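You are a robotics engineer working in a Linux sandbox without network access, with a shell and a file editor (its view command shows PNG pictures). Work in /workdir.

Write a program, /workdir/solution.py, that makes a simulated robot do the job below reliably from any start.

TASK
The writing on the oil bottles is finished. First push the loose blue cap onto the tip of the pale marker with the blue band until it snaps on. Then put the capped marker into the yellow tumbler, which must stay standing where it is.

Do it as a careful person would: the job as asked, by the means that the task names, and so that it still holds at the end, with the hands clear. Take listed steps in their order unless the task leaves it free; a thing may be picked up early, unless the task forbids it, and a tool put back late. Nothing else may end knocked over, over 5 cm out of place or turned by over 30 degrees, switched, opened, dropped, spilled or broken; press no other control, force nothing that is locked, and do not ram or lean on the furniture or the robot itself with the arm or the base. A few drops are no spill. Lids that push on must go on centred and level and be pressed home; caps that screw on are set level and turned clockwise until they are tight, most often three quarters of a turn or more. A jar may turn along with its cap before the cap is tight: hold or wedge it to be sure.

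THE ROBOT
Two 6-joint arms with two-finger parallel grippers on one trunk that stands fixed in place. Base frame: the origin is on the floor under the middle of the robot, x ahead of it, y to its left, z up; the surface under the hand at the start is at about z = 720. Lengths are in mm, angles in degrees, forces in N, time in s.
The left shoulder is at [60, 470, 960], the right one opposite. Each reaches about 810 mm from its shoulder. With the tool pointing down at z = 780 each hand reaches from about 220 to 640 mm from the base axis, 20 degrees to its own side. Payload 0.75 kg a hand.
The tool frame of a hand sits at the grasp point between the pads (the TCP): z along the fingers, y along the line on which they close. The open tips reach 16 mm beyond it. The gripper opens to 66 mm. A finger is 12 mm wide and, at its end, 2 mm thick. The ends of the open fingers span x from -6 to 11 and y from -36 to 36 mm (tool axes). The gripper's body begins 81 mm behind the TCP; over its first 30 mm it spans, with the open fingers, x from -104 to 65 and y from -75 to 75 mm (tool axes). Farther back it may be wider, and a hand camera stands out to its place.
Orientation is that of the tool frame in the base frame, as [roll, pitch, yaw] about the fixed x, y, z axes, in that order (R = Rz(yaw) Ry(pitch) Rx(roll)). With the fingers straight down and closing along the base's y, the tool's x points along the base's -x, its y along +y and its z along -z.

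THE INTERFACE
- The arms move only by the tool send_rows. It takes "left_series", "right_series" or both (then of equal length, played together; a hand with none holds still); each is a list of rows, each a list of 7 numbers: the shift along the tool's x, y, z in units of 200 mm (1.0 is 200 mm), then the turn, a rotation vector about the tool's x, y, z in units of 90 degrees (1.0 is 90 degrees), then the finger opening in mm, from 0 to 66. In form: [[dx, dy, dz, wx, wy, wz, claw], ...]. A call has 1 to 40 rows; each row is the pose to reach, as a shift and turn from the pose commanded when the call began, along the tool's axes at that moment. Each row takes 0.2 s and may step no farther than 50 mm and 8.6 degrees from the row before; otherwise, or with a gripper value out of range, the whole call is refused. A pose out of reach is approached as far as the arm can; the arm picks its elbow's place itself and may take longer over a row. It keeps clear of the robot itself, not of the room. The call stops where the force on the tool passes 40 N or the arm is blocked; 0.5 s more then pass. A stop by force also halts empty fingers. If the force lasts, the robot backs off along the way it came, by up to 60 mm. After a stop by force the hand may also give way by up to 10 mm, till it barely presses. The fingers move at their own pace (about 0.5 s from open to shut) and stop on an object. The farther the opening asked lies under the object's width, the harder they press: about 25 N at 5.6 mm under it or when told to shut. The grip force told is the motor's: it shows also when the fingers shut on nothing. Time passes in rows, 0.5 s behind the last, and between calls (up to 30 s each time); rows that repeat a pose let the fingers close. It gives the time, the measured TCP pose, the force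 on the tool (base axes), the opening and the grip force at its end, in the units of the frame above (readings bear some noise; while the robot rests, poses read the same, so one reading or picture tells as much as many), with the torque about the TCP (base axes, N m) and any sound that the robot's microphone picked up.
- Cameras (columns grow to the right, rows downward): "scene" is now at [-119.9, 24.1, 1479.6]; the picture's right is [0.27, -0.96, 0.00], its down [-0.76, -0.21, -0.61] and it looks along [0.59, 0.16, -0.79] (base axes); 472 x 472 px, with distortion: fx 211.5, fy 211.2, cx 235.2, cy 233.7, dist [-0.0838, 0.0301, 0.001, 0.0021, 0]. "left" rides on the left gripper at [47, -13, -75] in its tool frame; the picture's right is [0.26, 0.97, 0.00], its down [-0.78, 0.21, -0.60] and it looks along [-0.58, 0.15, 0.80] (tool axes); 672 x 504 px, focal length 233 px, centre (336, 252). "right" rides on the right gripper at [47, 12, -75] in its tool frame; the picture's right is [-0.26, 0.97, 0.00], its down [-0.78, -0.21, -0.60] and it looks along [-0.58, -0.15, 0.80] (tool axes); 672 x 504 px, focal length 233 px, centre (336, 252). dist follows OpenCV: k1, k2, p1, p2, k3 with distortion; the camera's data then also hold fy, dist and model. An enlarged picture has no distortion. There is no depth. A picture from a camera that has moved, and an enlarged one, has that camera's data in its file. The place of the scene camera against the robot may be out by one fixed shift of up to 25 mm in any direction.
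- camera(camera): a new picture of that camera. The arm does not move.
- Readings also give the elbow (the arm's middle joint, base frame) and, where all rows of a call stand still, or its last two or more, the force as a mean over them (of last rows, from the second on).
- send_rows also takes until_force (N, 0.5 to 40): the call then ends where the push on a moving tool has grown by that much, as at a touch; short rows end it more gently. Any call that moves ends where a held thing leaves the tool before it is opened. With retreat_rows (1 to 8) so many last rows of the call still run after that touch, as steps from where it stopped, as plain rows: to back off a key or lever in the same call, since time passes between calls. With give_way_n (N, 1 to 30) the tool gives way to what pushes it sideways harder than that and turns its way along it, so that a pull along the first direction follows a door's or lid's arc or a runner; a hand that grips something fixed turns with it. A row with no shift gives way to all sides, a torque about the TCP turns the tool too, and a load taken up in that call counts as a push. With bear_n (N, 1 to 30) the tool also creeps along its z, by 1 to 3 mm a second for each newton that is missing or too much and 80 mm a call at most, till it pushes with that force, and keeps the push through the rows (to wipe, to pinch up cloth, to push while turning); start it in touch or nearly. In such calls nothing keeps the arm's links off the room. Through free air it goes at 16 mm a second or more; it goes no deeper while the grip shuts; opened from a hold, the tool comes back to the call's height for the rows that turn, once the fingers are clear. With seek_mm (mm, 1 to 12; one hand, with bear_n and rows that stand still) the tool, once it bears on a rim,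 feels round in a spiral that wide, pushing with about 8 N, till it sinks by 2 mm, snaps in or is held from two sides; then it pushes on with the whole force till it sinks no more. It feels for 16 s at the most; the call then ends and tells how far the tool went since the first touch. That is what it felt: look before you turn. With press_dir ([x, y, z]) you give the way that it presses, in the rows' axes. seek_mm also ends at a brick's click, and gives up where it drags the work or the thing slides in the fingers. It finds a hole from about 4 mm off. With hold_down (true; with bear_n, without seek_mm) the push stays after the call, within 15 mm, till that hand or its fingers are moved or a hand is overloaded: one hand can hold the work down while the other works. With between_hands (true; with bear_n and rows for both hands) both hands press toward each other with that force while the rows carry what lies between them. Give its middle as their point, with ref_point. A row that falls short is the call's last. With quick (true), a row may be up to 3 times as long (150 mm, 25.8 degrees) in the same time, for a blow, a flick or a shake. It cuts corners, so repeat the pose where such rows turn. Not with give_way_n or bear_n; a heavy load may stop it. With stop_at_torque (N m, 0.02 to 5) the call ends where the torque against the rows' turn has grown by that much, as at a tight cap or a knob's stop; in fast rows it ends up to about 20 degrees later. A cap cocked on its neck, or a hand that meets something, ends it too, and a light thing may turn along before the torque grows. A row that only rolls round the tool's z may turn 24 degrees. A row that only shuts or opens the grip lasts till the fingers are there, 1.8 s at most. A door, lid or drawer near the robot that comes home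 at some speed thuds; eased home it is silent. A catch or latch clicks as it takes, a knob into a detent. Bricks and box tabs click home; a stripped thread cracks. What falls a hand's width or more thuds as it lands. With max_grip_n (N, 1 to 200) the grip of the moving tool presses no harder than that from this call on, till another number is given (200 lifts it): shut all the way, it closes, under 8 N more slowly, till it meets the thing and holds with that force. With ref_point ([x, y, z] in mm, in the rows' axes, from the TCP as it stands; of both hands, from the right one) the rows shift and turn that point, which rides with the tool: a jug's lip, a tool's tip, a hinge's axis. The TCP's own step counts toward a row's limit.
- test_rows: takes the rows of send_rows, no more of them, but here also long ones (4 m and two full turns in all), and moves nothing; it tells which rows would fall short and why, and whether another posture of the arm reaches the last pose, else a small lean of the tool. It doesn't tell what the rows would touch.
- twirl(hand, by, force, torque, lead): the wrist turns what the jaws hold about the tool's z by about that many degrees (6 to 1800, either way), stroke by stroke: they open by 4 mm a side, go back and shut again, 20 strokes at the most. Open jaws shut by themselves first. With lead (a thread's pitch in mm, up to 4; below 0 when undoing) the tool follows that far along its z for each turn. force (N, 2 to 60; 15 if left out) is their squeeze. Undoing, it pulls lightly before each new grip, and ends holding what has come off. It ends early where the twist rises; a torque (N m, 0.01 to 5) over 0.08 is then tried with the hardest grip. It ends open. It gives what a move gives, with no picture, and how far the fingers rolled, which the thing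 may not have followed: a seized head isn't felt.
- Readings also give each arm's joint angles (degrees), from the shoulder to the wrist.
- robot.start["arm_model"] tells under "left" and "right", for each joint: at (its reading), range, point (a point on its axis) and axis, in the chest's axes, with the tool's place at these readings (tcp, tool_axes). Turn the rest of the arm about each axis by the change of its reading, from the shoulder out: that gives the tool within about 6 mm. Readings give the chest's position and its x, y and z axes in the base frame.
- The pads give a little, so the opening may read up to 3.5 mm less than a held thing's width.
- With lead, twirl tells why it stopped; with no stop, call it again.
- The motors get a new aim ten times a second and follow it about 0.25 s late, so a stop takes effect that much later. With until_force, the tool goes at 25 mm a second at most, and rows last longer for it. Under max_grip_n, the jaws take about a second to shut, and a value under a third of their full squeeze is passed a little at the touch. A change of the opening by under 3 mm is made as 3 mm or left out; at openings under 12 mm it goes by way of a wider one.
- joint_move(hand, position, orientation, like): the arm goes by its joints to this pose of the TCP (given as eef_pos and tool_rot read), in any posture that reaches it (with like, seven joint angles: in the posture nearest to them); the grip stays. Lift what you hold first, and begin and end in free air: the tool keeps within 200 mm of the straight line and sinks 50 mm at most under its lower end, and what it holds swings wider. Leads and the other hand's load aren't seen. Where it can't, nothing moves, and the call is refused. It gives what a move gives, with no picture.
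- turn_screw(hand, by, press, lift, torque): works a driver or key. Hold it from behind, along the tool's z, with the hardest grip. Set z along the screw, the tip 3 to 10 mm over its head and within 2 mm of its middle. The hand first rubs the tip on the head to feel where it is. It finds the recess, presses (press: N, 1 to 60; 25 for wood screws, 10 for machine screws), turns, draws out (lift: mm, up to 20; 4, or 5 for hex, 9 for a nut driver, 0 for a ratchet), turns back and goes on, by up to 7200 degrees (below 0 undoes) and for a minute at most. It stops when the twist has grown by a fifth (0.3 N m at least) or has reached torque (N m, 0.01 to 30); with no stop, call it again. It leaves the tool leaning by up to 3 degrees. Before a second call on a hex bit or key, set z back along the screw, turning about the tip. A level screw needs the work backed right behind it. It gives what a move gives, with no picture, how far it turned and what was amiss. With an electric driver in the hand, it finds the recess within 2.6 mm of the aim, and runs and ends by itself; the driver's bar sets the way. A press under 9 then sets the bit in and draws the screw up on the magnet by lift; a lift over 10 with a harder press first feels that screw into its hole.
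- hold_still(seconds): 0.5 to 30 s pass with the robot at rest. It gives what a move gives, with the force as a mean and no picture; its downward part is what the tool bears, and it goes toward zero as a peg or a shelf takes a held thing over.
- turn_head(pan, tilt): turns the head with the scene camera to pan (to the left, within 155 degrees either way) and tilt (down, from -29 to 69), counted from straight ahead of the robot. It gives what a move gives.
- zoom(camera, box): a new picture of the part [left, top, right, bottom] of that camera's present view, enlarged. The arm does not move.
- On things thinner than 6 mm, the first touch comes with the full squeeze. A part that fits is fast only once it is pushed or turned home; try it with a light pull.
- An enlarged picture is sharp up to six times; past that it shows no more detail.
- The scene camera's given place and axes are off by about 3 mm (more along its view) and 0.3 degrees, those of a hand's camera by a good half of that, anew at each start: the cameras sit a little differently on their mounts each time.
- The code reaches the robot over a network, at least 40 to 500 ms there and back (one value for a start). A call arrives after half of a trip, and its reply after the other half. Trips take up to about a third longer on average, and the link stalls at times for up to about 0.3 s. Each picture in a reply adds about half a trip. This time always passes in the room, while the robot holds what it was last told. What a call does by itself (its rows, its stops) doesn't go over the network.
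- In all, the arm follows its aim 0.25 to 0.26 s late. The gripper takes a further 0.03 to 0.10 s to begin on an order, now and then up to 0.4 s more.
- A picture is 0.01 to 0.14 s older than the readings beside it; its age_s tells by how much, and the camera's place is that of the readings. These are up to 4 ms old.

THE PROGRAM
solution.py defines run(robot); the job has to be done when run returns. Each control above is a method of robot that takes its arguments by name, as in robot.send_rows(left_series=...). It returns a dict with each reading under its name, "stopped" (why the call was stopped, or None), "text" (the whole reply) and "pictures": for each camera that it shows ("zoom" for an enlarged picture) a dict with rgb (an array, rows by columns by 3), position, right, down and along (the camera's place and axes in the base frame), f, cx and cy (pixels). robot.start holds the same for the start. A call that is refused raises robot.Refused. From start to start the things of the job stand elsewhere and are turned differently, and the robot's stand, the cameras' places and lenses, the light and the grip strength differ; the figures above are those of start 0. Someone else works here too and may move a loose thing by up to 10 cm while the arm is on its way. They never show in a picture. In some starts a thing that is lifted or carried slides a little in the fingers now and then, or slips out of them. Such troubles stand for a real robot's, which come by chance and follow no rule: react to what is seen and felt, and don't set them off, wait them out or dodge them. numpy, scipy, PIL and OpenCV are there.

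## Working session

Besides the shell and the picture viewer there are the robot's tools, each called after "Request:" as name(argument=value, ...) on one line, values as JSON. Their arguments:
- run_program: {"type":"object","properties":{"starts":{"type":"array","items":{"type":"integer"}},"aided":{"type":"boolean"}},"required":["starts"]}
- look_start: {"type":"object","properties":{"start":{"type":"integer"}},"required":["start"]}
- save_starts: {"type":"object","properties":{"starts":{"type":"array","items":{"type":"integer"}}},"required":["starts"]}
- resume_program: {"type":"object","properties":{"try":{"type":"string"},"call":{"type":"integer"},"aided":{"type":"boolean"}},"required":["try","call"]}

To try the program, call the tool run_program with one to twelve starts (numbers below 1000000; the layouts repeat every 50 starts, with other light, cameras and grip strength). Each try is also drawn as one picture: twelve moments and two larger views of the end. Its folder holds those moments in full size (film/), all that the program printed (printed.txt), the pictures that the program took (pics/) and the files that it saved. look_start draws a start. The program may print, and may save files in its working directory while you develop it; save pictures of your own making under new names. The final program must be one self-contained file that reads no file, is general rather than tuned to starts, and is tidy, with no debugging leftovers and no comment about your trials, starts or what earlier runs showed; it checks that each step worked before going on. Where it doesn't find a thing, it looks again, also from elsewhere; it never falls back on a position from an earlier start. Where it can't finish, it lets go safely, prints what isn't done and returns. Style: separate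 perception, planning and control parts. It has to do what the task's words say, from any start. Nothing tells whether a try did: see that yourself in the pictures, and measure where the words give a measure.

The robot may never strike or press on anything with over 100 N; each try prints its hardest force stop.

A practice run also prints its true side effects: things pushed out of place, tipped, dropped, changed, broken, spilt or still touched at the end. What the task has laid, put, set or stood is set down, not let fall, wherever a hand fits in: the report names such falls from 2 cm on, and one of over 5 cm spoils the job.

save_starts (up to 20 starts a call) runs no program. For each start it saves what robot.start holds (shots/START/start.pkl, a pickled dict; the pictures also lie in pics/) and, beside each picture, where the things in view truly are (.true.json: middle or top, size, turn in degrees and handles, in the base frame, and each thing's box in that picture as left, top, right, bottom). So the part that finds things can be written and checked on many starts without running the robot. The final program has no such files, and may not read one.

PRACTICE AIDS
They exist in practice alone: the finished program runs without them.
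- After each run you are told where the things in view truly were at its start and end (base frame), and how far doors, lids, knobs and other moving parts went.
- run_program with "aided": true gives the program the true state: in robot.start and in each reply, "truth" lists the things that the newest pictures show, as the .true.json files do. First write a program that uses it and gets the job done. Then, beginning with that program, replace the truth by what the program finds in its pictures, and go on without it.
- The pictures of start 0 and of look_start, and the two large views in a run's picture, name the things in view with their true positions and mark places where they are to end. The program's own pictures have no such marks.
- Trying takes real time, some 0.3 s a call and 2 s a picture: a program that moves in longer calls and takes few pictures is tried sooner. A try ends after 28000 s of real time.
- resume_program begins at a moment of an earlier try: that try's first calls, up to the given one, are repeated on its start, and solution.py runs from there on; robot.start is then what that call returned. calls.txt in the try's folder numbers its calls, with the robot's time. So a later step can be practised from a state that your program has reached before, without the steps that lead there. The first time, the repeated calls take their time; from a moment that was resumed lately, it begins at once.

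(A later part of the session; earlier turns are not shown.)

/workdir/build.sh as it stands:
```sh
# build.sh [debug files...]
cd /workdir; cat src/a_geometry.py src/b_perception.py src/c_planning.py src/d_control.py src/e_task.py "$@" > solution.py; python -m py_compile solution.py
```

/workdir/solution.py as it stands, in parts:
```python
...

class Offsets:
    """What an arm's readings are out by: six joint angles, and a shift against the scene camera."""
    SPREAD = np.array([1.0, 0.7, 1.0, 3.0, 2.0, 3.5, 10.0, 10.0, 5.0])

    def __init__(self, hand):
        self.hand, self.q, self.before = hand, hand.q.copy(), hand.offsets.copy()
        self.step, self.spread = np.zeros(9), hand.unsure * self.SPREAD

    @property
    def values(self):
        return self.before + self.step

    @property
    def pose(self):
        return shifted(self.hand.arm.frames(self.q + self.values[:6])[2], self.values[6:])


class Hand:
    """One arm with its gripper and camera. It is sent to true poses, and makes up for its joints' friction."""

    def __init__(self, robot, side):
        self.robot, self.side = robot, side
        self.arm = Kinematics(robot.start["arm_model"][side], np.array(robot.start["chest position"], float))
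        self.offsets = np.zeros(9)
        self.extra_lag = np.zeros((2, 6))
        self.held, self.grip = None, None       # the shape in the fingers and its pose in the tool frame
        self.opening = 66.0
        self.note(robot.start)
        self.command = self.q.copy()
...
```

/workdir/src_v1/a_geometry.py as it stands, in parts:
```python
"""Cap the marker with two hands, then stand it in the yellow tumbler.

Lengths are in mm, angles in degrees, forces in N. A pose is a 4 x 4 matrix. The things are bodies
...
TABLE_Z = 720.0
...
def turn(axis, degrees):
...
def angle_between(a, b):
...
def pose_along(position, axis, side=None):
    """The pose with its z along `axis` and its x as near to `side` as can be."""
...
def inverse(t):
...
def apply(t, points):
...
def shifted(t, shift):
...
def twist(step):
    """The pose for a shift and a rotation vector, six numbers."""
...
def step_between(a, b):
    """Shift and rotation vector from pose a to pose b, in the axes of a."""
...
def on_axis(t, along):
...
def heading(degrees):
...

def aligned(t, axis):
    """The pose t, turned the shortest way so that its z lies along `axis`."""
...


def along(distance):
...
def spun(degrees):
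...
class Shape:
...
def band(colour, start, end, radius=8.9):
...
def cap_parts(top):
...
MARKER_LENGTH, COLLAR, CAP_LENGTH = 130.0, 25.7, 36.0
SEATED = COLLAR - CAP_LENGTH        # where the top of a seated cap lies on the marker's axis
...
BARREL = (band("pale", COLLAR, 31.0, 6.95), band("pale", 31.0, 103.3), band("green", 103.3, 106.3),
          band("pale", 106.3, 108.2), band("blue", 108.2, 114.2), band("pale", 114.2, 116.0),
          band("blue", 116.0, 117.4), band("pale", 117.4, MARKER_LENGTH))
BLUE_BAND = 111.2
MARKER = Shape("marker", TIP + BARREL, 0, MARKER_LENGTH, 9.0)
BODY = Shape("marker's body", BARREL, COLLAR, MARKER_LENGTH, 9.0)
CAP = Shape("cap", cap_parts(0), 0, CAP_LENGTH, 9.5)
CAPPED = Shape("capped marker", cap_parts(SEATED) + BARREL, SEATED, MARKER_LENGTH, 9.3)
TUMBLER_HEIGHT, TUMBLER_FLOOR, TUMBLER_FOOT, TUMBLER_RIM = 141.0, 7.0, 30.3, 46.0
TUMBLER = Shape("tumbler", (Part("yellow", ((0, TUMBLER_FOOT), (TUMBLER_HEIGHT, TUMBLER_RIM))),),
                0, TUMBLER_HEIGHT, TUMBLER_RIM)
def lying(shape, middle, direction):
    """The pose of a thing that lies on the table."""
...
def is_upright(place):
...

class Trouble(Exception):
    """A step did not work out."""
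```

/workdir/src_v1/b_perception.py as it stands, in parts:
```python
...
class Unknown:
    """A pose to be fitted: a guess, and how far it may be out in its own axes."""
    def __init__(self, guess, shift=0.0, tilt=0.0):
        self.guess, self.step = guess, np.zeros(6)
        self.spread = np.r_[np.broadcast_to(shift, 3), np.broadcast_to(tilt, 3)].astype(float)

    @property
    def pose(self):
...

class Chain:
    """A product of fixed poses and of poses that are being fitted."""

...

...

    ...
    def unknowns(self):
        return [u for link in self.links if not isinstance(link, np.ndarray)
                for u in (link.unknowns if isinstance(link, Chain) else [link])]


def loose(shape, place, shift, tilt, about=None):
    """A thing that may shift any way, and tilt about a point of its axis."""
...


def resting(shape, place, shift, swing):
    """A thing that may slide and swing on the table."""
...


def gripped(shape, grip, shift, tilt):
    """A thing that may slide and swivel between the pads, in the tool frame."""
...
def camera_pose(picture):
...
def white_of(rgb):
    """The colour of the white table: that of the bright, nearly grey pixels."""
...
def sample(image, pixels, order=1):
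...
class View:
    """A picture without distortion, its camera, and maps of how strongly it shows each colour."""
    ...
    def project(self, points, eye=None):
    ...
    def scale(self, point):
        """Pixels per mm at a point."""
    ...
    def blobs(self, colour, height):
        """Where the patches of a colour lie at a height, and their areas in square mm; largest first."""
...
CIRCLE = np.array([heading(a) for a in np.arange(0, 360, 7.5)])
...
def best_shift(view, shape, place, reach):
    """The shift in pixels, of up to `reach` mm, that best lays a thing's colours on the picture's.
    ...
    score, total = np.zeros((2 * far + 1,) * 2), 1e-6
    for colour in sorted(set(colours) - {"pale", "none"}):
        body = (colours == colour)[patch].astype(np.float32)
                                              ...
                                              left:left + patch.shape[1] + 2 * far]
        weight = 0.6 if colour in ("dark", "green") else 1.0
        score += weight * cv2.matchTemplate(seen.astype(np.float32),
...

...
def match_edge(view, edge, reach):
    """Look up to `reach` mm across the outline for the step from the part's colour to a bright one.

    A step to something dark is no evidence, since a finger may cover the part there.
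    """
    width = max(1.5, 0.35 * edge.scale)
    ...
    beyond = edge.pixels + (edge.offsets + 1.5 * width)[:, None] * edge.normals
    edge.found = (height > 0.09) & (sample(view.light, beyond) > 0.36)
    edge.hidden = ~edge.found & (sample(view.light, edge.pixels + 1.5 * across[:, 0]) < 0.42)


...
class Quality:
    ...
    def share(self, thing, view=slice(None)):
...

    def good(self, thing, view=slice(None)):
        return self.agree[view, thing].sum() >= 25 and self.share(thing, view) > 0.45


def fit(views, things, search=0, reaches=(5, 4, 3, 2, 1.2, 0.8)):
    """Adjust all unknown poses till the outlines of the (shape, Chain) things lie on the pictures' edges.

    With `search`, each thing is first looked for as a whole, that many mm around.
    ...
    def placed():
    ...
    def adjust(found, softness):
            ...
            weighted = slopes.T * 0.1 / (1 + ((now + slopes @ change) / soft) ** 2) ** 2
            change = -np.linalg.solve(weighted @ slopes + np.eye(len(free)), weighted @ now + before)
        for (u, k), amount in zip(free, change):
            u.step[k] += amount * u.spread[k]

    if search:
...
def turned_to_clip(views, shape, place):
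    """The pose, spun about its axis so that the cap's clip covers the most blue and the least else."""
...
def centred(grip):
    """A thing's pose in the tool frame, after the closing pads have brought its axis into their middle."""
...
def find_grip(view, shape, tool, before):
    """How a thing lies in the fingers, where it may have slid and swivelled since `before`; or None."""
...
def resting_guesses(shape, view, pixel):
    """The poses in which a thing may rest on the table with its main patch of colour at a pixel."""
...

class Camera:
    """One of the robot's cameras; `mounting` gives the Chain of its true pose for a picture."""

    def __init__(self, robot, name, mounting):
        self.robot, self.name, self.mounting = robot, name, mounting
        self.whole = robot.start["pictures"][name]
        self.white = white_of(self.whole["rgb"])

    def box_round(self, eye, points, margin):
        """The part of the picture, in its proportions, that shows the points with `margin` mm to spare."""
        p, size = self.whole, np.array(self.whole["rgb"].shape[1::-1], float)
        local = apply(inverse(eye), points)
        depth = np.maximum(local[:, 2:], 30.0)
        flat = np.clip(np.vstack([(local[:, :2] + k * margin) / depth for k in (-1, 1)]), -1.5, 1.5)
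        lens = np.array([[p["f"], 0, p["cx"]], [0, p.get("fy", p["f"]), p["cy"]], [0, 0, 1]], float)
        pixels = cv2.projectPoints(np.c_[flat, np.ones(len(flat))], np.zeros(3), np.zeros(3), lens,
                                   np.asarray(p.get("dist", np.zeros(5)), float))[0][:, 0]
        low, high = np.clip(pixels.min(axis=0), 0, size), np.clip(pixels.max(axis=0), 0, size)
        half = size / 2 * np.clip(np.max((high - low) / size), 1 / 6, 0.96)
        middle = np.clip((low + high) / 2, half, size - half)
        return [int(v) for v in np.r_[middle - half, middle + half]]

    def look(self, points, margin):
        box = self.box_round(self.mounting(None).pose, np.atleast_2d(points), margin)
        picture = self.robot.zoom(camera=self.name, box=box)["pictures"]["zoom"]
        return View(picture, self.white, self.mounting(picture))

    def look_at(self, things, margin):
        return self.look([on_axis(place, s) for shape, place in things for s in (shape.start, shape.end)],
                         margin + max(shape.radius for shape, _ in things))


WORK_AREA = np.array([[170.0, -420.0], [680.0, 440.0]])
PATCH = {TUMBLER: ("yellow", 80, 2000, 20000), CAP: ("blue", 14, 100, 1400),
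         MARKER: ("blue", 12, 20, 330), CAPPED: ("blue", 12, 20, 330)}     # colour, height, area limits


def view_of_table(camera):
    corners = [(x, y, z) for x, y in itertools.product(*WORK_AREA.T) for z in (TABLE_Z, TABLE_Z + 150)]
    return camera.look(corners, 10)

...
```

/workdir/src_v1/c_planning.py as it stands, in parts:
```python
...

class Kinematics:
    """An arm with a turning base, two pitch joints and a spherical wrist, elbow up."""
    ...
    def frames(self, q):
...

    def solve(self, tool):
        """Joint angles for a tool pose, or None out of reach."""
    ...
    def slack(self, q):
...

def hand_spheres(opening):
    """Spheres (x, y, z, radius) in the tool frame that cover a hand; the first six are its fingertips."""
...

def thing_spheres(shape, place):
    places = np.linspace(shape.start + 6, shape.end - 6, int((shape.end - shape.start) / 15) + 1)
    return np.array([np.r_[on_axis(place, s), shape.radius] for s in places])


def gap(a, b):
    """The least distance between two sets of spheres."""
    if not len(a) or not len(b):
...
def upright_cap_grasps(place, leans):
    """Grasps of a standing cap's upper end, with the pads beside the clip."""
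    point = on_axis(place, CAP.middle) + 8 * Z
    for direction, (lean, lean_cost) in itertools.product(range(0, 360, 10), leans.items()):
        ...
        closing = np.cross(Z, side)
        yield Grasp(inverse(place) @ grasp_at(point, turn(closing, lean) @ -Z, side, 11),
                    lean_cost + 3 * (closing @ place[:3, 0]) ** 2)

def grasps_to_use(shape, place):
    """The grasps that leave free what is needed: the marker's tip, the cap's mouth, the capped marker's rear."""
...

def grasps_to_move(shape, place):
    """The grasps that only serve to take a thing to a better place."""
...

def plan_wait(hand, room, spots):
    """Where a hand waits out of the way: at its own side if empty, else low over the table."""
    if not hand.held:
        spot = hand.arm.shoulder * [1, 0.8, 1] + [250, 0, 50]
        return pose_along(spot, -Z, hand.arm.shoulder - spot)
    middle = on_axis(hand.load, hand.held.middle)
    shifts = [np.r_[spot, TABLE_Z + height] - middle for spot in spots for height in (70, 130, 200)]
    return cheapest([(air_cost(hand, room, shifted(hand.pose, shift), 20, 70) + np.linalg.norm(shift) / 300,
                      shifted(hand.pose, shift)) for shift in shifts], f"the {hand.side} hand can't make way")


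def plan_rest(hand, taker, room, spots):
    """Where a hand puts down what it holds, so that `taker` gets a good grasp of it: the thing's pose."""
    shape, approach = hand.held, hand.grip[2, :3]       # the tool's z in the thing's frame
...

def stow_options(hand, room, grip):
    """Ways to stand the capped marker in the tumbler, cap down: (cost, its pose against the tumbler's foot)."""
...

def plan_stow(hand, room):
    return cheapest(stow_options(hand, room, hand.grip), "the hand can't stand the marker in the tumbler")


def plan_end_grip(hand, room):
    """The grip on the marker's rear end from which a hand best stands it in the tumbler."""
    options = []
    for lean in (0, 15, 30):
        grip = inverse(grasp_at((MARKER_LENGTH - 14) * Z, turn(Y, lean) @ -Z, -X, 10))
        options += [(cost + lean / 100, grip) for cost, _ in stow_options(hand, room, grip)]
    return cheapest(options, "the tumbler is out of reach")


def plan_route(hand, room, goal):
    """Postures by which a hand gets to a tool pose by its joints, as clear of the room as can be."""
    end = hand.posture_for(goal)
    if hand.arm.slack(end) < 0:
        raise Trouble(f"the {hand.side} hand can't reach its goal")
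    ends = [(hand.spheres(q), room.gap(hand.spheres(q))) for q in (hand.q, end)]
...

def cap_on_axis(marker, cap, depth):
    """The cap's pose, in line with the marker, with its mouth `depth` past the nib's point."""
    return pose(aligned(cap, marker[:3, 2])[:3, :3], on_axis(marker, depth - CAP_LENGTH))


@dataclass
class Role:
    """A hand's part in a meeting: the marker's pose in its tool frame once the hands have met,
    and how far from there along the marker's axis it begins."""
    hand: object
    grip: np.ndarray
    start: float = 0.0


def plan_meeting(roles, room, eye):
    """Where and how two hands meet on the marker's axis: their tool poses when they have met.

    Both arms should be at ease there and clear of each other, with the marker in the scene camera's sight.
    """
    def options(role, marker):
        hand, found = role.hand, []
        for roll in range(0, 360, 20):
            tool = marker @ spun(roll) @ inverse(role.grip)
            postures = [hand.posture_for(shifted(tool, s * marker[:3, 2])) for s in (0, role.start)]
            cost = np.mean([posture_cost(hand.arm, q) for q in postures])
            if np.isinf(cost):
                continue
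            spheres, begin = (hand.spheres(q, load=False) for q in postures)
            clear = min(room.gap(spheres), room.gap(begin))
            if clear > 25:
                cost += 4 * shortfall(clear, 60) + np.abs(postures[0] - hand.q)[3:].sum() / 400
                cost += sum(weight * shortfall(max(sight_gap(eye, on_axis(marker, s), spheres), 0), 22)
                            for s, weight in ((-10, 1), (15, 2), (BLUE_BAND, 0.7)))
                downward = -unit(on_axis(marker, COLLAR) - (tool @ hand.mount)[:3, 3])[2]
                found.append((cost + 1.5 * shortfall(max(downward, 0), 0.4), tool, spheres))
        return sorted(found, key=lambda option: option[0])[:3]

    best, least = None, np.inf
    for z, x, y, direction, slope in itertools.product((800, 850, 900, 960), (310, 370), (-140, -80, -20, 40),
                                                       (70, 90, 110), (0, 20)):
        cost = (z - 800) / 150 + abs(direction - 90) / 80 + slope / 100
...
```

```bash
cd /workdir; python - <<'E'
def sub(s,a,b,cnt=1):
    assert s.count(a)>=1,a
    return s.replace(a,b) if cnt==0 else s.replace(a,b,cnt)
def cut(s,a,b):
    i=s.index(a);j=s.index(b,i);return s[:i]+s[j:], s[i:j]

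# ---------------- geometry
g=open('src_v1/a_geometry.py').read()
c=open('src_v1/c_planning.py').read()
c,kin=cut(c,'class Kinematics:','def hand_spheres')
g=sub(g,'"""Cap the marker with two hands, then stand it in the yellow tumbler.\n',
'''"""Cap the marker, then stand it in the yellow tumbler.

The left hand stands the marker on its rear end; the right hand slips the cap over the nib and presses
it home with its fingertips. The left hand lays the marker down, takes it by its end and stows it.
''')
g=sub(g,'''BODY = Shape("marker's body", BARREL, COLLAR, MARKER_LENGTH, 9.0)\n''','')
g=sub(g,'''CAPPED = Shape(''','''LOOSELY_CAPPED = Shape("loosely capped marker", cap_parts(SEATED - 1) + BARREL, SEATED - 1, MARKER_LENGTH, 9.3)
CAPPED = Shape(''')
g=sub(g,"141.0, 7.0, 30.3, 46.0","141.0, 4.0, 30.3, 46.0")
g=sub(g,'''class Trouble(Exception):''','''def thing_spheres(shape, place):
    """Spheres (x, y, z, radius) that cover a thing."""
    places = np.linspace(shape.start + 6, shape.end - 6, int((shape.end - shape.start) / 15) + 1)
    return np.array([np.r_[on_axis(place, s), shape.radius] for s in places])


'''+kin.replace('''    def solve(self, tool):''','''    def true_pose(self, q, offsets):
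        """The tool pose for joint readings that are out by six angles and a shift."""
        return shifted(self.frames(q + offsets[:6])[2], offsets[6:])

    def solve(self, tool):''')+'''class Trouble(Exception):''')
open('src/a_geometry.py','w').write(g)

# ---------------- perception
p=open('src_v1/b_perception.py').read()
p=sub(p,'''        self.spread = np.r_[np.broadcast_to(shift, 3), np.broadcast_to(tilt, 3)].astype(float)
''','''        self.spread = np.r_[np.broadcast_to(shift, 3), np.broadcast_to(tilt, 3)].astype(float)
        self.unknowns = [self]
''')
p=sub(p,'''class Chain:''','''class Offsets:
    """What an arm's readings are out by, to be fitted: six joint angles and a shift against the scene camera."""

    def __init__(self, mean, covariance):
        self.mean, self.root = mean, np.linalg.cholesky(covariance)
        self.step, self.spread, self.doubt = np.zeros(9), np.ones(9), np.eye(9)

    @property
    def values(self):
        return self.mean + self.root @ self.step

    @property
    def covariance(self):
        return self.root @ self.doubt @ self.root.T


class ToolPose:
    """The true pose of a tool at some joint readings, while the arm's offsets are being fitted."""

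    def __init__(self, arm, q, offsets):
        self.arm, self.q, self.offsets, self.unknowns = arm, q, offsets, [offsets]

    @property
    def pose(self):
        return self.arm.true_pose(self.q, self.offsets.values)


class Chain:''')
p=sub(p,'''        return [u for link in self.links if not isinstance(link, np.ndarray)
                for u in (link.unknowns if isinstance(link, Chain) else [link])]
''','''        return [u for link in self.links for u in getattr(link, "unknowns", [])]
''')
p,_=cut(p,'def loose(','def resting(')
p=sub(p,'''sorted(set(colours) - {"pale", "none"})''','''sorted(set(colours) - {"pale", "green", "none"})''')
p=sub(p,'''0.6 if colour in ("dark", "green") else 1.0''','''0.5 if colour == "dark" else 1.0''')
p=sub(p,'''    """Look up to `reach` mm across the outline for the step from the part's colour to a bright one.

    A step to something dark is no evidence, since a finger may cover the part there.
''','''    """Look up to `reach` mm across the outline for the step from the part's colour to another.

    A step to something dark inside the outline is no evidence, since a finger may cover the part there.
''')
p=sub(p,'''    edge.found = (height > 0.09) & (sample(view.light, beyond) > 0.36)
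    edge.hidden = ~edge.found & (sample(view.light, edge.pixels + 1.5 * across[:, 0]) < 0.42)
''','''    uncovered = (sample(view.light, beyond) > 0.36) | (edge.offsets > -0.5 - 0.2 * edge.scale)
    edge.found = (height > 0.08) & uncovered
    edge.hidden = ~edge.found & (sample(view.light, edge.pixels + 1.5 * across[:, 0]) < 0.42)
''')
p=sub(p,'''    def good(self, thing, view=slice(None)):
        return self.agree[view, thing].sum() >= 25 and self.share(thing, view) > 0.45
''','''    def good(self, thing, view=slice(None)):
        return self.agree[view, thing].sum() >= 20 and self.share(thing, view) > 0.45

    def bad(self, thing, view=slice(None)):
        """Whether the thing is plainly not there, rather than hidden."""
        return self.differ[view, thing].sum() >= 30 and self.share(thing, view) < 0.3
''')
p=sub(p,'''            change = -np.linalg.solve(weighted @ slopes + np.eye(len(free)), weighted @ now + before)
        for (u, k), amount in zip(free, change):
            u.step[k] += amount * u.spread[k]
''','''            doubt = np.linalg.inv(weighted @ slopes + np.eye(len(free)))
            change = -doubt @ (weighted @ now + before)
        for (u, k), amount in zip(free, change):
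            u.step[k] += amount * u.spread[k]
        for u in unknowns:
            own = [column for column, (owner, _) in enumerate(free) if owner is u]
            u.doubt = doubt[np.ix_(own, own)]
''')
i=p.index('class Camera:')
p=p[:i]+'''class Camera:
    """One of the robot's cameras, for enlarged pictures."""

    def __init__(self, robot, name):
        self.robot, self.name = robot, name
        self.whole = robot.start["pictures"][name]
        self.white = white_of(self.whole["rgb"])
        self.size = np.array(self.whole["rgb"].shape[1::-1], float)

    def pixels(self, eye, spheres, margin):
        """The corners of squares round some spheres, with `margin` mm to spare, in the whole picture."""
        p, local = self.whole, apply(inverse(eye), spheres[:, :3])
        depth, half = np.maximum(local[:, 2:], 30.0), spheres[:, 3:] + margin
        flat = np.clip(np.vstack([(local[:, :2] + k * half) / depth for k in (-1, 1)]), -1.5, 1.5)
        lens = np.array([[p["f"], 0, p["cx"]], [0, p.get("fy", p["f"]), p["cy"]], [0, 0, 1]], float)
        return cv2.projectPoints(np.c_[flat, np.ones(len(flat))], np.zeros(3), np.zeros(3), lens,
                                 np.asarray(p.get("dist", np.zeros(5)), float))[0][:, 0]

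    def takes_in(self, eye, spheres):
        pixels = self.pixels(eye, spheres, 0)
        return np.all((0 < pixels) & (pixels < self.size), axis=1).mean() > 0.6

    def picture(self, eye, spheres, margin):
        """A picture of the part of the view that holds some spheres."""
        pixels = np.clip(self.pixels(eye, spheres, margin), 0, self.size)
        low, high = pixels.min(axis=0), pixels.max(axis=0)
        half = self.size / 2 * np.clip(np.max((high - low) / self.size), 1 / 6, 0.96)
        middle = np.clip((low + high) / 2, half, self.size - half)
        box = [int(v) for v in np.r_[middle - half, middle + half]]
        return self.robot.zoom(camera=self.name, box=box)["pictures"]["zoom"]


WORK_AREA = np.array([[130.0, -450.0], [680.0, 440.0]])
OVER_WORK_AREA = np.array([(x, y, TABLE_Z + z, 0) for x, y in itertools.product(*WORK_AREA.T) for z in (0, 150)])
PATCH = {TUMBLER: ("yellow", 80, 2000, 20000), CAP: ("blue", 14, 100, 1400),    # colour, height, area limits
         **dict.fromkeys((MARKER, LOOSELY_CAPPED, CAPPED), ("blue", 12, 20, 330))}


def search_table(look, wide, shapes):
    """Find one of some shapes with the same main patch on the table: (shape, pose, close view) or None."""
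    colour, height, least, most = PATCH[shapes[0]]
    spots = [spot for spot, area in wide.blobs(colour, TABLE_Z + height)
             if least < area < most and np.all((WORK_AREA[0] < spot[:2]) & (spot[:2] < WORK_AREA[1]))]
    for spot in spots[:4]:
        view = look(np.array([np.r_[spot, 0]]), shapes[0].end - shapes[0].start)
        near = min(view.blobs(colour, TABLE_Z + height) or [(spot, 0)],
                   key=lambda blob: np.linalg.norm(blob[0] - spot) + 50 * (blob[1] < least))[0]
        results = []
        for shape in shapes:
            guesses = resting_guesses(shape, view, view.project(near))
            guesses.sort(key=lambda guess: -best_shift(view, shape, guess, 5)[1])
            for guess in guesses[:3]:
                chain = resting(shape, guess, 10, 8)
                fit([view], [(shape, chain)], search=12, reaches=(4, 3, 2))
                chain = resting(shape, turned_to_clip([view], shape, chain.pose), 5, 5)
                quality = fit([view], [(shape, chain)], reaches=(2, 1.2, 0.8))
                match = best_shift(view, shape, chain.pose, 1)[1]
                if quality.share(0) > 0.45 and match > 0.45:
                    results.append((quality.share(0) + match, shape, chain.pose))
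        if results:
            return max(results, key=lambda result: result[0])[1:] + (view,)
    return None


def blue_in_tumbler(view, tumbler):
    """The area, in square mm, of blue that is seen through the tumbler's mouth."""
    middle = on_axis(tumbler, TUMBLER_HEIGHT)
    mouth = np.zeros(view.size[::-1], np.uint8)
    cv2.fillConvexPoly(mouth, view.project(middle + TUMBLER_RIM * CIRCLE).astype(np.int32), 1)
    return np.sum(view.mask["blue"] & (mouth > 0)) / view.scale(middle) ** 2


class Table:
    """What rests where on the table, as the scene camera sees it."""

    def __init__(self, robot):
        self.camera = Camera(robot, "scene")
        self.height = Unknown(np.eye(4))        # by how much the camera is higher than it is said to be
        self.eye = camera_pose(self.camera.whole)
        self.places = {}

    def look(self, spheres, margin):
        picture = self.camera.picture(self.height.pose @ self.eye, spheres, margin)
        return View(picture, self.camera.white, Chain(self.height, camera_pose(picture)))

    def search(self, kinds, look):
        """Look over the table for kinds of things, each a tuple of shapes; gives the close views."""
        wide = look(OVER_WORK_AREA, 10)
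        found = [result for result in (search_table(look, wide, shapes) for shapes in kinds) if result]
        self.places.update((shape, place) for shape, place, _ in found)
        return [view for _, _, view in found]

    def gauge(self, views):
        """Find the camera's height from the things' sizes."""
        self.height.spread[2] = 15
        things = [(shape, resting(shape, place, 20, 3)) for shape, place in self.places.items()]
        quality = fit(views, things, reaches=(3, 3, 2, 2, 1.2, 1.2, 0.8))
        self.height.spread[2] = 0
        if all(quality.good(n) for n in range(len(things))):
            self.places = {shape: chain.pose for shape, chain in things}
        else:
            self.height.step[2] = 0

    def confirm(self, shape):
        """Look at a thing again, about where it was; gives the Quality of what is seen."""
        place = self.places[shape]
        chain = resting(shape, place, 10, 5)
        quality = fit([self.look(thing_spheres(shape, place), 20)], [(shape, chain)], search=10)
        if quality.good(0):
            self.places[shape] = chain.pose
        return quality
'''
open('src/b_perception.py','w').write(p)

# ---------------- planning
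c,_=cut(c,'def thing_spheres','def gap(')
c,_=cut(c,'def grasps_to_use','def grasps_to_move')
c=sub(c,'def grasps_to_move','''def grasps_to_stand(place):
    """Grasps of the marker that leave its tip free, and the hand off the table once it stands on its end."""
    for grasp in lying_grasps(place, {46: 0.1, 56: 0, 66: 0.1}, {0: 0, -8: 0, -16: 0, -30: 0.2}):
        spheres = placed(grasp.tool, hand_spheres(2 * MARKER.radius))
        headroom = MARKER_LENGTH - np.max(spheres[:, 2] + spheres[:, 3])
        if headroom > 8:
            yield Grasp(grasp.tool, grasp.cost + 2 * shortfall(headroom, 35))


def grasps_to_use(shape, place):
    """The grasps with which a thing can play its next part."""
    if shape is CAPPED:
        return lying_grasps(place, {115: 0}, {36: 0, 30: 0.4})
    if shape is not CAP:
        return grasps_to_stand(place)
    if not is_upright(place):
        return lying_grasps(place, {13: 0}, {43: 0, 33: 0.5})
    if place[2, 2] > 0:
        return []
    return upright_cap_grasps(place, {a: (a / 25) ** 2 for a in (0, -15, 15, -30, 30)})


def grasps_to_move''')
c=sub(c,"turn(closing, lean) @ -Z, side, 11)","turn(closing, lean) @ -Z, side, 15 - abs(lean) / 8)")
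c=sub(c,"point = on_axis(place, CAP.middle) + 8 * Z","point = on_axis(place, CAP.middle) + 15 * Z")
c,_=cut(c,'def plan_wait','def plan_rest')
c=sub(c,'def plan_rest','''def plan_wait(hand, room, spots):
    """Where a hand waits out of the way: at its own side if empty, else low over the table."""
    if not hand.held:
        spot = hand.arm.shoulder * [1, 0.8, 1] + [250, 0, 50]
        return pose_along(spot, -Z, hand.arm.shoulder - spot)
    middle, outward = on_axis(hand.load, hand.held.middle), np.sign(hand.arm.shoulder[1]) * Y
    shifts = [np.r_[spot, TABLE_Z + height] + aside * outward - middle
              for spot, aside, height in itertools.product(spots, (0, 90, 180), (55, 130, 220))]
    return cheapest([(air_cost(hand, room, shifted(hand.pose, shift), 15, 60) + np.linalg.norm(shift * [1, 1, 3]) / 400,
                      shifted(hand.pose, shift)) for shift in shifts], f"the {hand.side} hand can't make way")


def plan_rest''')
c,_=cut(c,'def stow_options','def plan_route')
c=sub(c,'def plan_route','''def plan_stow(hand, room):
    """How the capped marker is to stand in the tumbler, cap down: its pose against the tumbler's foot."""
    options = []
    leans = [(0, 0)] + list(itertools.product((8, 14), range(0, 360, 30)))
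    for (tilt, way), roll in itertools.product(leans, range(0, 360, 15)):
        tip = (TUMBLER_FLOOR + 7 + 0.15 * tilt) * Z - 0.75 * tilt * heading(way)
        place = pose_along(tip, leaning(tilt, way), heading(roll)) @ along(-SEATED)
        tool = shifted(place, room.tumbler[:3, 3]) @ inverse(hand.grip)
        low, high = hand.posture_for(tool), hand.posture_for(shifted(tool, OVER_RIM * Z))
        cost = (posture_cost(hand.arm, low) + posture_cost(hand.arm, high)) / 2 + 0.2 * (tilt == 0)
        if np.isfinite(cost):
            clear = room.gap(hand.spheres(low, RELEASE_OPENING, load=False))
            if clear > 5:
                options.append((cost + 4 * shortfall(clear, 20) + np.abs(high - hand.q)[3:].sum() / 600, place))
    return cheapest(options, "the hand can't stand the marker in the tumbler")


def plan_route''')
i=c.index('def cap_on_axis')
c=c[:i]+'''def cap_on_axis(marker, cap, depth):
    """The cap's pose, in line with the marker, with its mouth `depth` past the nib's point."""
    return pose(aligned(cap, marker[:3, 2])[:3, :3], on_axis(marker, depth - CAP_LENGTH))


UNDER_FINGERTIPS = pose(position=PAD)       # the pose in the tool frame of a cap that is being pressed
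STANDOFF = 60.0                             # how far over its seat a cap is brought first


def hiding_cost(eye, marker, spheres):
    """What speaks against a hand hiding the standing marker's ends from the scene camera."""
    return sum(weight * shortfall(max(sight_gap(eye, on_axis(marker, s), spheres), 0), 22)
               for s, weight in ((-10, 1), (15, 2), (BLUE_BAND, 0.7)))


def over_options(hand, grip, room, eye, marker):
    """Ways for a hand to seat a cap on the standing marker: (cost, tool pose)."""
    for roll in range(0, 360, 20):
        tool = marker @ spun(roll) @ along(SEATED) @ inverse(grip)
        low, high = (hand.posture_for(shifted(tool, -s * marker[:3, 2])) for s in (0, STANDOFF))
        cost = (posture_cost(hand.arm, low) + posture_cost(hand.arm, high)) / 2
        if np.isfinite(cost):
            spheres = hand.spheres(low, RELEASE_OPENING, load=False)
            clear = room.gap(spheres)
            if clear > 10:
                yield (cost + 3 * shortfall(clear, 30) + shortfall(low[2] - 40, 50) + hiding_cost(eye, marker, spheres)
                       + np.abs(low - hand.q)[3:].sum() / 300), tool


def plan_over(hand, grip, room, eye, marker):
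    return cheapest(over_options(hand, grip, room, eye, marker), f"the {hand.side} hand can't get over the marker")


def plan_stand(hand, presser, room, eye, spots):
    """Where and how the marker is to stand on its rear end, so that the other hand can cap it: its pose."""
    options = []
    for spot, (tilt, way), roll in itertools.product(spots, ((0, 0), (8, -90), (8, -45)), range(0, 360, 15)):
        marker = pose_along(np.r_[spot, TABLE_Z], -leaning(tilt, way), heading(roll)) @ along(-MARKER_LENGTH)
        q = hand.posture_for(marker @ inverse(hand.grip))
        cost = posture_cost(hand.arm, q) + tilt / 25
        if np.isfinite(cost):
            spheres = hand.spheres(q, load=False)
            aside = room.side_gap(np.vstack([spheres, thing_spheres(MARKER, marker)]))
            clear = min(room.gap(spheres), aside - 10)
            if clear > 10:
                options.append((cost + 3 * shortfall(clear, 35) + hiding_cost(eye, marker, spheres), (marker, spheres)))
    grips = [UNDER_FINGERTIPS] + ([presser.grip] if presser.held else [])
    best, least = None, np.inf
    for cost, (marker, spheres) in sorted(options, key=lambda option: option[0])[:80]:
        if cost < least:
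            around = Room(room.tumbler, np.vstack([room.others, spheres]))
            cost += np.mean([min((c for c, _ in over_options(presser, grip, around, eye, marker)), default=np.inf)
                             for grip in grips])
            if cost < least:
                best, least = marker, cost
    return cheapest([(least, best)], "there is no place to stand the marker")
'''
open('src/c_planning.py','w').write(c)
g=open('src/a_geometry.py').read()
g=sub(g,'def aligned(','''def leaning(tilt, way):
    """The upward direction, tilted toward a heading."""
    return turn(np.cross(Z, heading(way)), tilt) @ Z


def aligned(''')
open('src/a_geometry.py','w').write(g)
E
cat > src/d_control.py <<'E'


# ======================================================================================
# Control
# ======================================================================================

ROW_UNITS = np.array([200.0] * 3 + [90.0] * 3)
STIFFNESS = np.array([3.5] * 3 + [1.05] * 3)        # of the joints, in N m per degree
OFFSET_SPREAD = np.array([1.0, 0.7, 1.0, 3.0, 2.0, 3.5, 10.0, 10.0, 4.0])
OFFSET_DRIFT = np.array([0.3, 0.25, 0.3, 1.5, 1.2, 1.5, 2.5, 2.5, 1.5])     # from one posture to quite another


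class Hand:
    """One arm with its gripper and camera. It is sent to true poses, and makes up for its joints' friction."""

    def __init__(self, robot, side):
        self.robot, self.side = robot, side
        self.arm = Kinematics(robot.start["arm_model"][side], np.array(robot.start["chest position"], float))
        self.camera, self.mount = Camera(robot, side), None
        self.offsets, self.covariance = np.zeros(9), np.diag(OFFSET_SPREAD ** 2)
        self.extra_lag = np.zeros((2, 6))
        self.held, self.grip = None, None       # the shape in the fingers and its pose in the tool frame
        self.ready = False                      # whether that grip suits what comes next
        self.opening, self.heard = 66.0, ""
        self.note(robot.start)
        self.fitted_at, self.command = self.q, None
        self.start_mount = inverse(self.arm.frames(self.q)[2]) @ camera_pose(self.camera.whole)

    # ---- where it is

    def note(self, reply):
        self.reply, self.width = reply, reply[self.side + "_gripper_width"]
        self.heard += reply.get("heard") or ""
        rotation = Rotation.from_euler("xyz", reply[self.side + "_tool_rot"], degrees=True).as_matrix()
        self.note_pose(pose(rotation, reply[self.side + "_eef_pos"]))

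    def note_pose(self, reading):
        q = self.arm.solve(reading)
        self.q = self.q if q is None else q

    @property
    def pose(self):
        return self.arm.true_pose(self.q, self.offsets)

    @property
    def load(self):
        """The pose of the held thing."""
        return self.pose @ self.grip

    @property
    def eye(self):
        return self.pose @ (self.start_mount if self.mount is None else self.mount)

    @property
    def has_something(self):
        return self.opening == 0 and 9 < self.width < 38

    def posture_for(self, tool):
        q = self.arm.solve(shifted(tool, -self.offsets[6:]))
        return None if q is None else q - self.offsets[:6]

    def spheres(self, q, opening=None, load=True):
        """Spheres that cover the hand, the forearm and what is held, in a posture."""
        elbow, wrist, tool = self.arm.frames(q + self.offsets[:6])
        parts = [placed(tool, hand_spheres(self.width if opening is None else opening)),
                 np.c_[np.linspace(wrist, elbow, 7), np.full(7, 40.0)]]
        if load and self.held:
            parts.append(thing_spheres(self.held, tool @ self.grip))
        return np.vstack(parts) + np.r_[self.offsets[6:], 0]

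    # ---- its camera

    def look(self, spheres, margin, offsets=None):
        """A View from the hand's camera; with offsets, one by which these can be fitted."""
        picture = self.camera.picture(self.eye, spheres, margin)
        if self.mount is None:
            self.mount = inverse(self.arm.frames(self.q)[2]) @ camera_pose(picture)
        self.note_pose(camera_pose(picture) @ inverse(self.mount))
        tool = ToolPose(self.arm, self.q, offsets) if offsets else self.pose
        return View(picture, self.camera.white, Chain(tool, self.mount))

    def doubt(self):
        """Offsets to be fitted anew; they drift the more, the farther the arm has moved since the last fit."""
        drift = OFFSET_DRIFT * min(0.3 + np.abs(self.q - self.fitted_at).max() / 100, 1.2)
        return Offsets(self.offsets, self.covariance + np.diag(drift ** 2))

    def believe(self, offsets):
        self.offsets, self.covariance, self.fitted_at = offsets.values, offsets.covariance, self.q

    # ---- moving

    def take_command(self):
        """Make the pose that the arm is told to hold a known one, as all rows count from it."""
        self.command = self.q
        self.note(self.robot.joint_move(hand=self.side, position=list(self.reply[self.side + "_eef_pos"]),
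                                        orientation=list(self.reply[self.side + "_tool_rot"]),
                                        like=list(self.reply[self.side + "_joint angles"])))

    def lag(self, q):
        """By how much each joint stays over its command after it moved down the scale, and up it."""
        out = np.hypot(*(self.arm.frames(q)[1] - self.arm.shoulder)[:2])
        return self.extra_lag + [[0.13, 0.9 + 0.0039 * out, 0.8, 0.3, 0.3, 0.2],
                                 [-0.13, 0.2, -0.25, -0.3, -0.3, -0.2]]

    def at_ease(self, q):
        """The command that leaves the joints' friction unloaded at a posture, so that they don't creep."""
        return q - self.lag(q).mean(axis=0)

    def row_to(self, command):
        step = step_between(self.arm.frames(self.command)[2], self.arm.frames(command)[2])
        return [float(v) for v in np.r_[step / ROW_UNITS, self.opening]]

    def play(self, commands):
        """Send joint commands as rows of tool poses, within the limits of rows and calls."""
        dense, last = [], self.command
        for command in commands:
            span = step_between(self.arm.frames(last)[2], self.arm.frames(command)[2])
            count = int(max(np.linalg.norm(span[:3]) / 40, np.linalg.norm(span[3:]) / 7.5)) + 1
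            dense += list(np.linspace(last, command, count + 1)[1:])
            last = command
        while dense:
            rows = list(itertools.takewhile(lambda row: np.linalg.norm(row[3:6]) < 1.6, map(self.row_to, dense[:40])))
            reply = self.robot.send_rows(**{self.side + "_series": rows})
            self.note(reply)
            if reply["stopped"]:
                self.command, self.stopped = self.q, True
                raise Trouble(f"the {self.side} hand was stopped: {reply['stopped']}")
            self.command, dense = dense[len(rows) - 1], dense[len(rows):]

    def follow(self, postures, pace=25.0, touching=False):
        """Go through postures at `pace` mm a row, with each joint's command ahead by its dead band."""
        commands, q, over = [], self.q, self.q - self.command
        ways = np.full(6, -1)
        for goal in postures:
            moving = np.abs(goal - q) > 0.04
            ways[moving] = (goal > q)[moving]
            span = step_between(self.arm.frames(q)[2], self.arm.frames(goal)[2])
            count = int(max(np.linalg.norm(span[:3]) / pace, np.abs(goal - q).max() / (0.25 * pace))) + 1
            for between in np.linspace(q, goal, count + 1)[1:]:
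                over = np.where(moving, self.lag(between)[ways, range(6)], over)
                commands.append(between - over)
            q = goal
        self.play(commands + [commands[-1], commands[-1], self.at_ease(q)])
        if not touching:
            missed = np.where(ways >= 0, self.q - q, 0)
            self.extra_lag[ways, range(6)] = np.clip(self.extra_lag[ways, range(6)] + 0.7 * missed, -0.8, 0.8)

    def glide(self, goal, pace=12.0, tolerance=None, touching=False):
        """Go straight to a tool pose; with a tolerance, correct till the fingertips are that near."""
        start = self.pose
        span = step_between(start, goal)
        count = int(max(np.linalg.norm(span[:3]) / 25, np.linalg.norm(span[3:]) / 8)) + 1
        postures = [self.posture_for(start @ twist(span * k / count)) for k in range(1, count + 1)]
        if any(self.arm.slack(q) < -6 for q in postures):
            raise Trouble(f"the {self.side} hand can't go straight to its goal")
        self.follow(postures, pace, touching)
        for _ in range(3 if tolerance else 0):
            if np.linalg.norm(apply(self.pose, PAD) - apply(goal, PAD)) < tolerance:
                break
            self.follow(postures[-1:], pace)

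    def set_fingers(self, opening):
        self.opening = opening
        self.play([self.at_ease(self.q)] * 4)

    def press(self, done):
        """Bear straight ahead with the fingertips, harder and harder, till done() or till they sink.

        Each joint's command leads by what its share of the force will bend it, so the push stays in line.
        """
        start, rest = self.pose, self.at_ease(self.q)
        levers = np.array([apply(self.arm.true_pose(self.q + 0.01 * e, self.offsets), PAD) - apply(start, PAD)
                           for e in np.eye(6)])
        strain = levers / np.radians(0.01) / 1000 @ start[:3, 2] / STIFFNESS
        for force in range(6, 46, 3):
            self.play([rest + (force - 1.5) * strain, rest + force * strain])
            print('   F', force, step_between(start, self.pose), self.reply[self.side + '_force'], self.reply['left_force'])
            if done() or np.linalg.norm(apply(self.pose, PAD) - apply(start, PAD)) > 8:
                break
        self.play(np.linspace(self.command, rest, 4)[1:])
E
cat > src/e_task.py <<'E'


# ======================================================================================
# The job
# ======================================================================================

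class Job:
    """The steps of the job, each with its check, and the way back from a step that failed."""

    def __init__(self, robot):
        self.robot, self.table = robot, Table(robot)
        self.hands = self.left, self.right = Hand(robot, "left"), Hand(robot, "right")
        self.marker = MARKER    # the marker's present shape: bare, loosely capped or capped
        self.spots = None       # places that are known to be on the table's free part
        self.stowed = False

    # ---- knowing where things are

    def missing(self):
        """The kinds of things that are neither in a hand nor known to be on the table."""
        known = list(self.table.places) + [hand.held for hand in self.hands]
        if self.marker is not MARKER and MARKER in known:
            self.marker = MARKER
        kinds = [(TUMBLER,), (MARKER,), (CAP,)] if self.marker is MARKER else [(TUMBLER,), (self.marker, MARKER)]
        return [kind for kind in kinds if kind[0] not in known]

    def survey(self):
        """Find all that isn't in a hand."""
        for shape in list(self.table.places):
            quality = self.table.confirm(shape)
            if quality.bad(0) or not quality.good(0) and shape is not TUMBLER:
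                del self.table.places[shape]
        views = self.table.search(self.missing(), self.table.look)
        if self.missing():
            raise Trouble(f"the {self.missing()[0][0].name} is not to be seen")
        if self.spots is None:
            self.table.gauge(views)
            ends = [on_axis(self.table.places[shape], shape.middle)[:2] for shape in (MARKER, CAP)]
            self.spots = [spot + [x, 0] for spot in np.linspace(*ends, 4) for x in (-45, 0, 45)]
        print('survey', {s.name: on_axis(p, s.middle) for s, p in self.table.places.items()})

    def confirm(self, shape):
        """Make sure that a thing has not been moved; tells whether the scene camera could see it."""
        before = self.table.places[shape]
        quality = self.table.confirm(shape)
        if quality.bad(0) or np.linalg.norm(step_between(before, self.table.places[shape])[:3]) > 8:
            raise Trouble(f"the {shape.name} is not where it was")
        return quality.good(0)

    def sight(self, hand, shape, search, unsure=1.5, landmarks=()):
        """Set a hand's offsets right by a thing on the table, and by such others as its camera takes in."""
        offsets, places = hand.doubt(), self.table.places
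        shapes = [shape] + [other for other in landmarks if other is not shape
                            and hand.camera.takes_in(hand.eye, thing_spheres(other, places[other]))]
        views = [hand.look(thing_spheres(s, places[s]), search, offsets) for s in shapes]
        chains = [(s, resting(s, places[s], unsure if s is shape else 2, 1.5)) for s in shapes]
        if not fit(views, chains, search=search).good(0, view=0):
            raise Trouble(f"the {hand.side} hand doesn't see the {shape.name}")
        hand.believe(offsets)
        places[shape] = chains[0][1].pose
        print('  offsets', hand.side, hand.offsets, 'sd', np.sqrt(np.diag(hand.covariance)))

    def check_grip(self, hand):
        """See how the thing lies in a hand."""
        if not hand.has_something:
            raise Trouble(f"the {hand.side} hand doesn't hold the {hand.held.name}")
        view = hand.look(thing_spheres(hand.held, hand.load), 25)
        grip = find_grip(view, hand.held, hand.pose, hand.grip)
        if grip is None:
            raise Trouble(f"the {hand.held.name} is not seen in the {hand.side} hand")
        print('  grip', hand.side, step_between(hand.grip, grip), grip[:3, 3], grip[:3, 2] * 57.3, hand.width)
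        hand.grip = grip

    def watch(self, hands, search, resting_shapes=()):
        """Fit hands, what they hold and things on the table to the pictures of their cameras and the scene's.

        The last thing has to be seen, and none may be plainly amiss in the last hand's picture.
        """
        holders = [hand for hand in hands if hand.held]
        things = [(hand.held, hand.load) for hand in holders] + [(s, self.table.places[s]) for s in resting_shapes]
        spheres = np.vstack([thing_spheres(*thing) for thing in things])
        offsets = {hand: hand.doubt() for hand in hands}
        views = [self.table.look(spheres, search + 5)] + [h.look(spheres, search + 5, offsets[h]) for h in hands]
        grips = [gripped(hand.held, hand.grip, 1.5, 2) for hand in holders]
        chains = [(hand.held, Chain(ToolPose(hand.arm, hand.q, offsets[hand]), grip))
                  for hand, grip in zip(holders, grips)]
        chains += [(shape, resting(shape, self.table.places[shape], 2, 0)) for shape in resting_shapes]
        quality = fit(views, chains, search=search)
        for number, (shape, _) in enumerate(chains):
            if quality.bad(number, view=-1) or not quality.good(number) and not (resting_shapes and number == 0):
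                raise Trouble(f"the {shape.name} is not seen where it should be")
        for hand in hands:
            hand.believe(offsets[hand])
        for hand, grip in zip(holders, grips):
            print('  ', hand.side, 'grip step', step_between(hand.grip, grip.pose), 'offsets', hand.offsets)
            hand.grip = grip.pose
        self.table.places.update((shape, chain.pose) for shape, chain in chains[len(holders):])
        if len(holders) == 2:
            rel = inverse(self.left.load) @ self.right.load
            print('  mouth', on_axis(rel, CAP_LENGTH), 'tilt', rel[:2, 2] * 57.3)
        if self.left.held: print('  rear', on_axis(self.left.load, 130), self.left.load[:3, 2] * 57.3)

    # ---- getting about

    def room(self, *aside, spheres=NO_SPHERES):
        """The room with the things on the table, but for those set aside, and with further spheres."""
        things = [thing_spheres(shape, place) for shape, place in self.table.places.items()
                  if shape not in aside + (TUMBLER,)]
        return Room(self.table.places[TUMBLER], np.vstack([spheres] + things))

    def other(self, hand):
        return self.right if hand is self.left else self.left

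    def travel(self, hand, goal, *aside):
        other = self.other(hand)
        hand.follow(plan_route(hand, self.room(*aside, spheres=other.spheres(other.q)), goal))

    def make_way(self, hand, tools):
        """Have the other hand step aside if it is near to some tool poses of this one."""
        other = self.other(hand)
        needed = np.vstack([hand.spheres(q) for q in [hand.q] + [hand.posture_for(tool) for tool in tools]])
        if gap(needed, other.spheres(other.q)) < (50 if other.held else 80):
            self.travel(other, plan_wait(other, self.room(spheres=needed), self.spots))

    # ---- taking and putting down

    def pick(self, hand, shape, grasp):
        def tool():
            return self.table.places[shape] @ grasp.tool

        lookout = plan_lookout(hand, self.room(shape), tool())
        self.make_way(hand, [lookout, tool()])
        hand.opening = GRASP_OPENING
        self.travel(hand, lookout)
        self.confirm(TUMBLER)
        self.sight(hand, shape, 45, unsure=1.5 if self.confirm(shape) else 15, landmarks=list(self.table.places))
        self.travel(hand, backed_off(tool()), shape)
        self.sight(hand, shape, 15)
        hand.glide(tool() @ along(-5), tolerance=1.3)
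        hand.glide(tool(), pace=5, touching=True)
        print('  at', step_between(tool(), hand.pose), hand.width)
        lifted = shifted(backed_off(tool()), 12 * Z)
        hand.set_fingers(0)
        hand.held, hand.grip = shape, centred(inverse(hand.pose) @ self.table.places.pop(shape))
        hand.glide(lifted)
        self.check_grip(hand)

    def put_down(self, hand, taker):
        shape = hand.held
        place = plan_rest(hand, taker, self.room(), self.spots)
        self.make_way(hand, [place @ inverse(hand.grip)])
        self.travel(hand, shifted(place, 30 * Z) @ inverse(hand.grip))
        self.check_grip(hand)
        self.watch([hand], 15)
        hand.glide(shifted(place, 8 * Z) @ inverse(hand.grip), tolerance=1.5)
        hand.glide(shifted(place, 1.5 * Z) @ inverse(hand.grip), pace=5, touching=True)
        hand.set_fingers(GRASP_OPENING)
        hand.held, hand.ready, self.table.places[shape] = None, False, place
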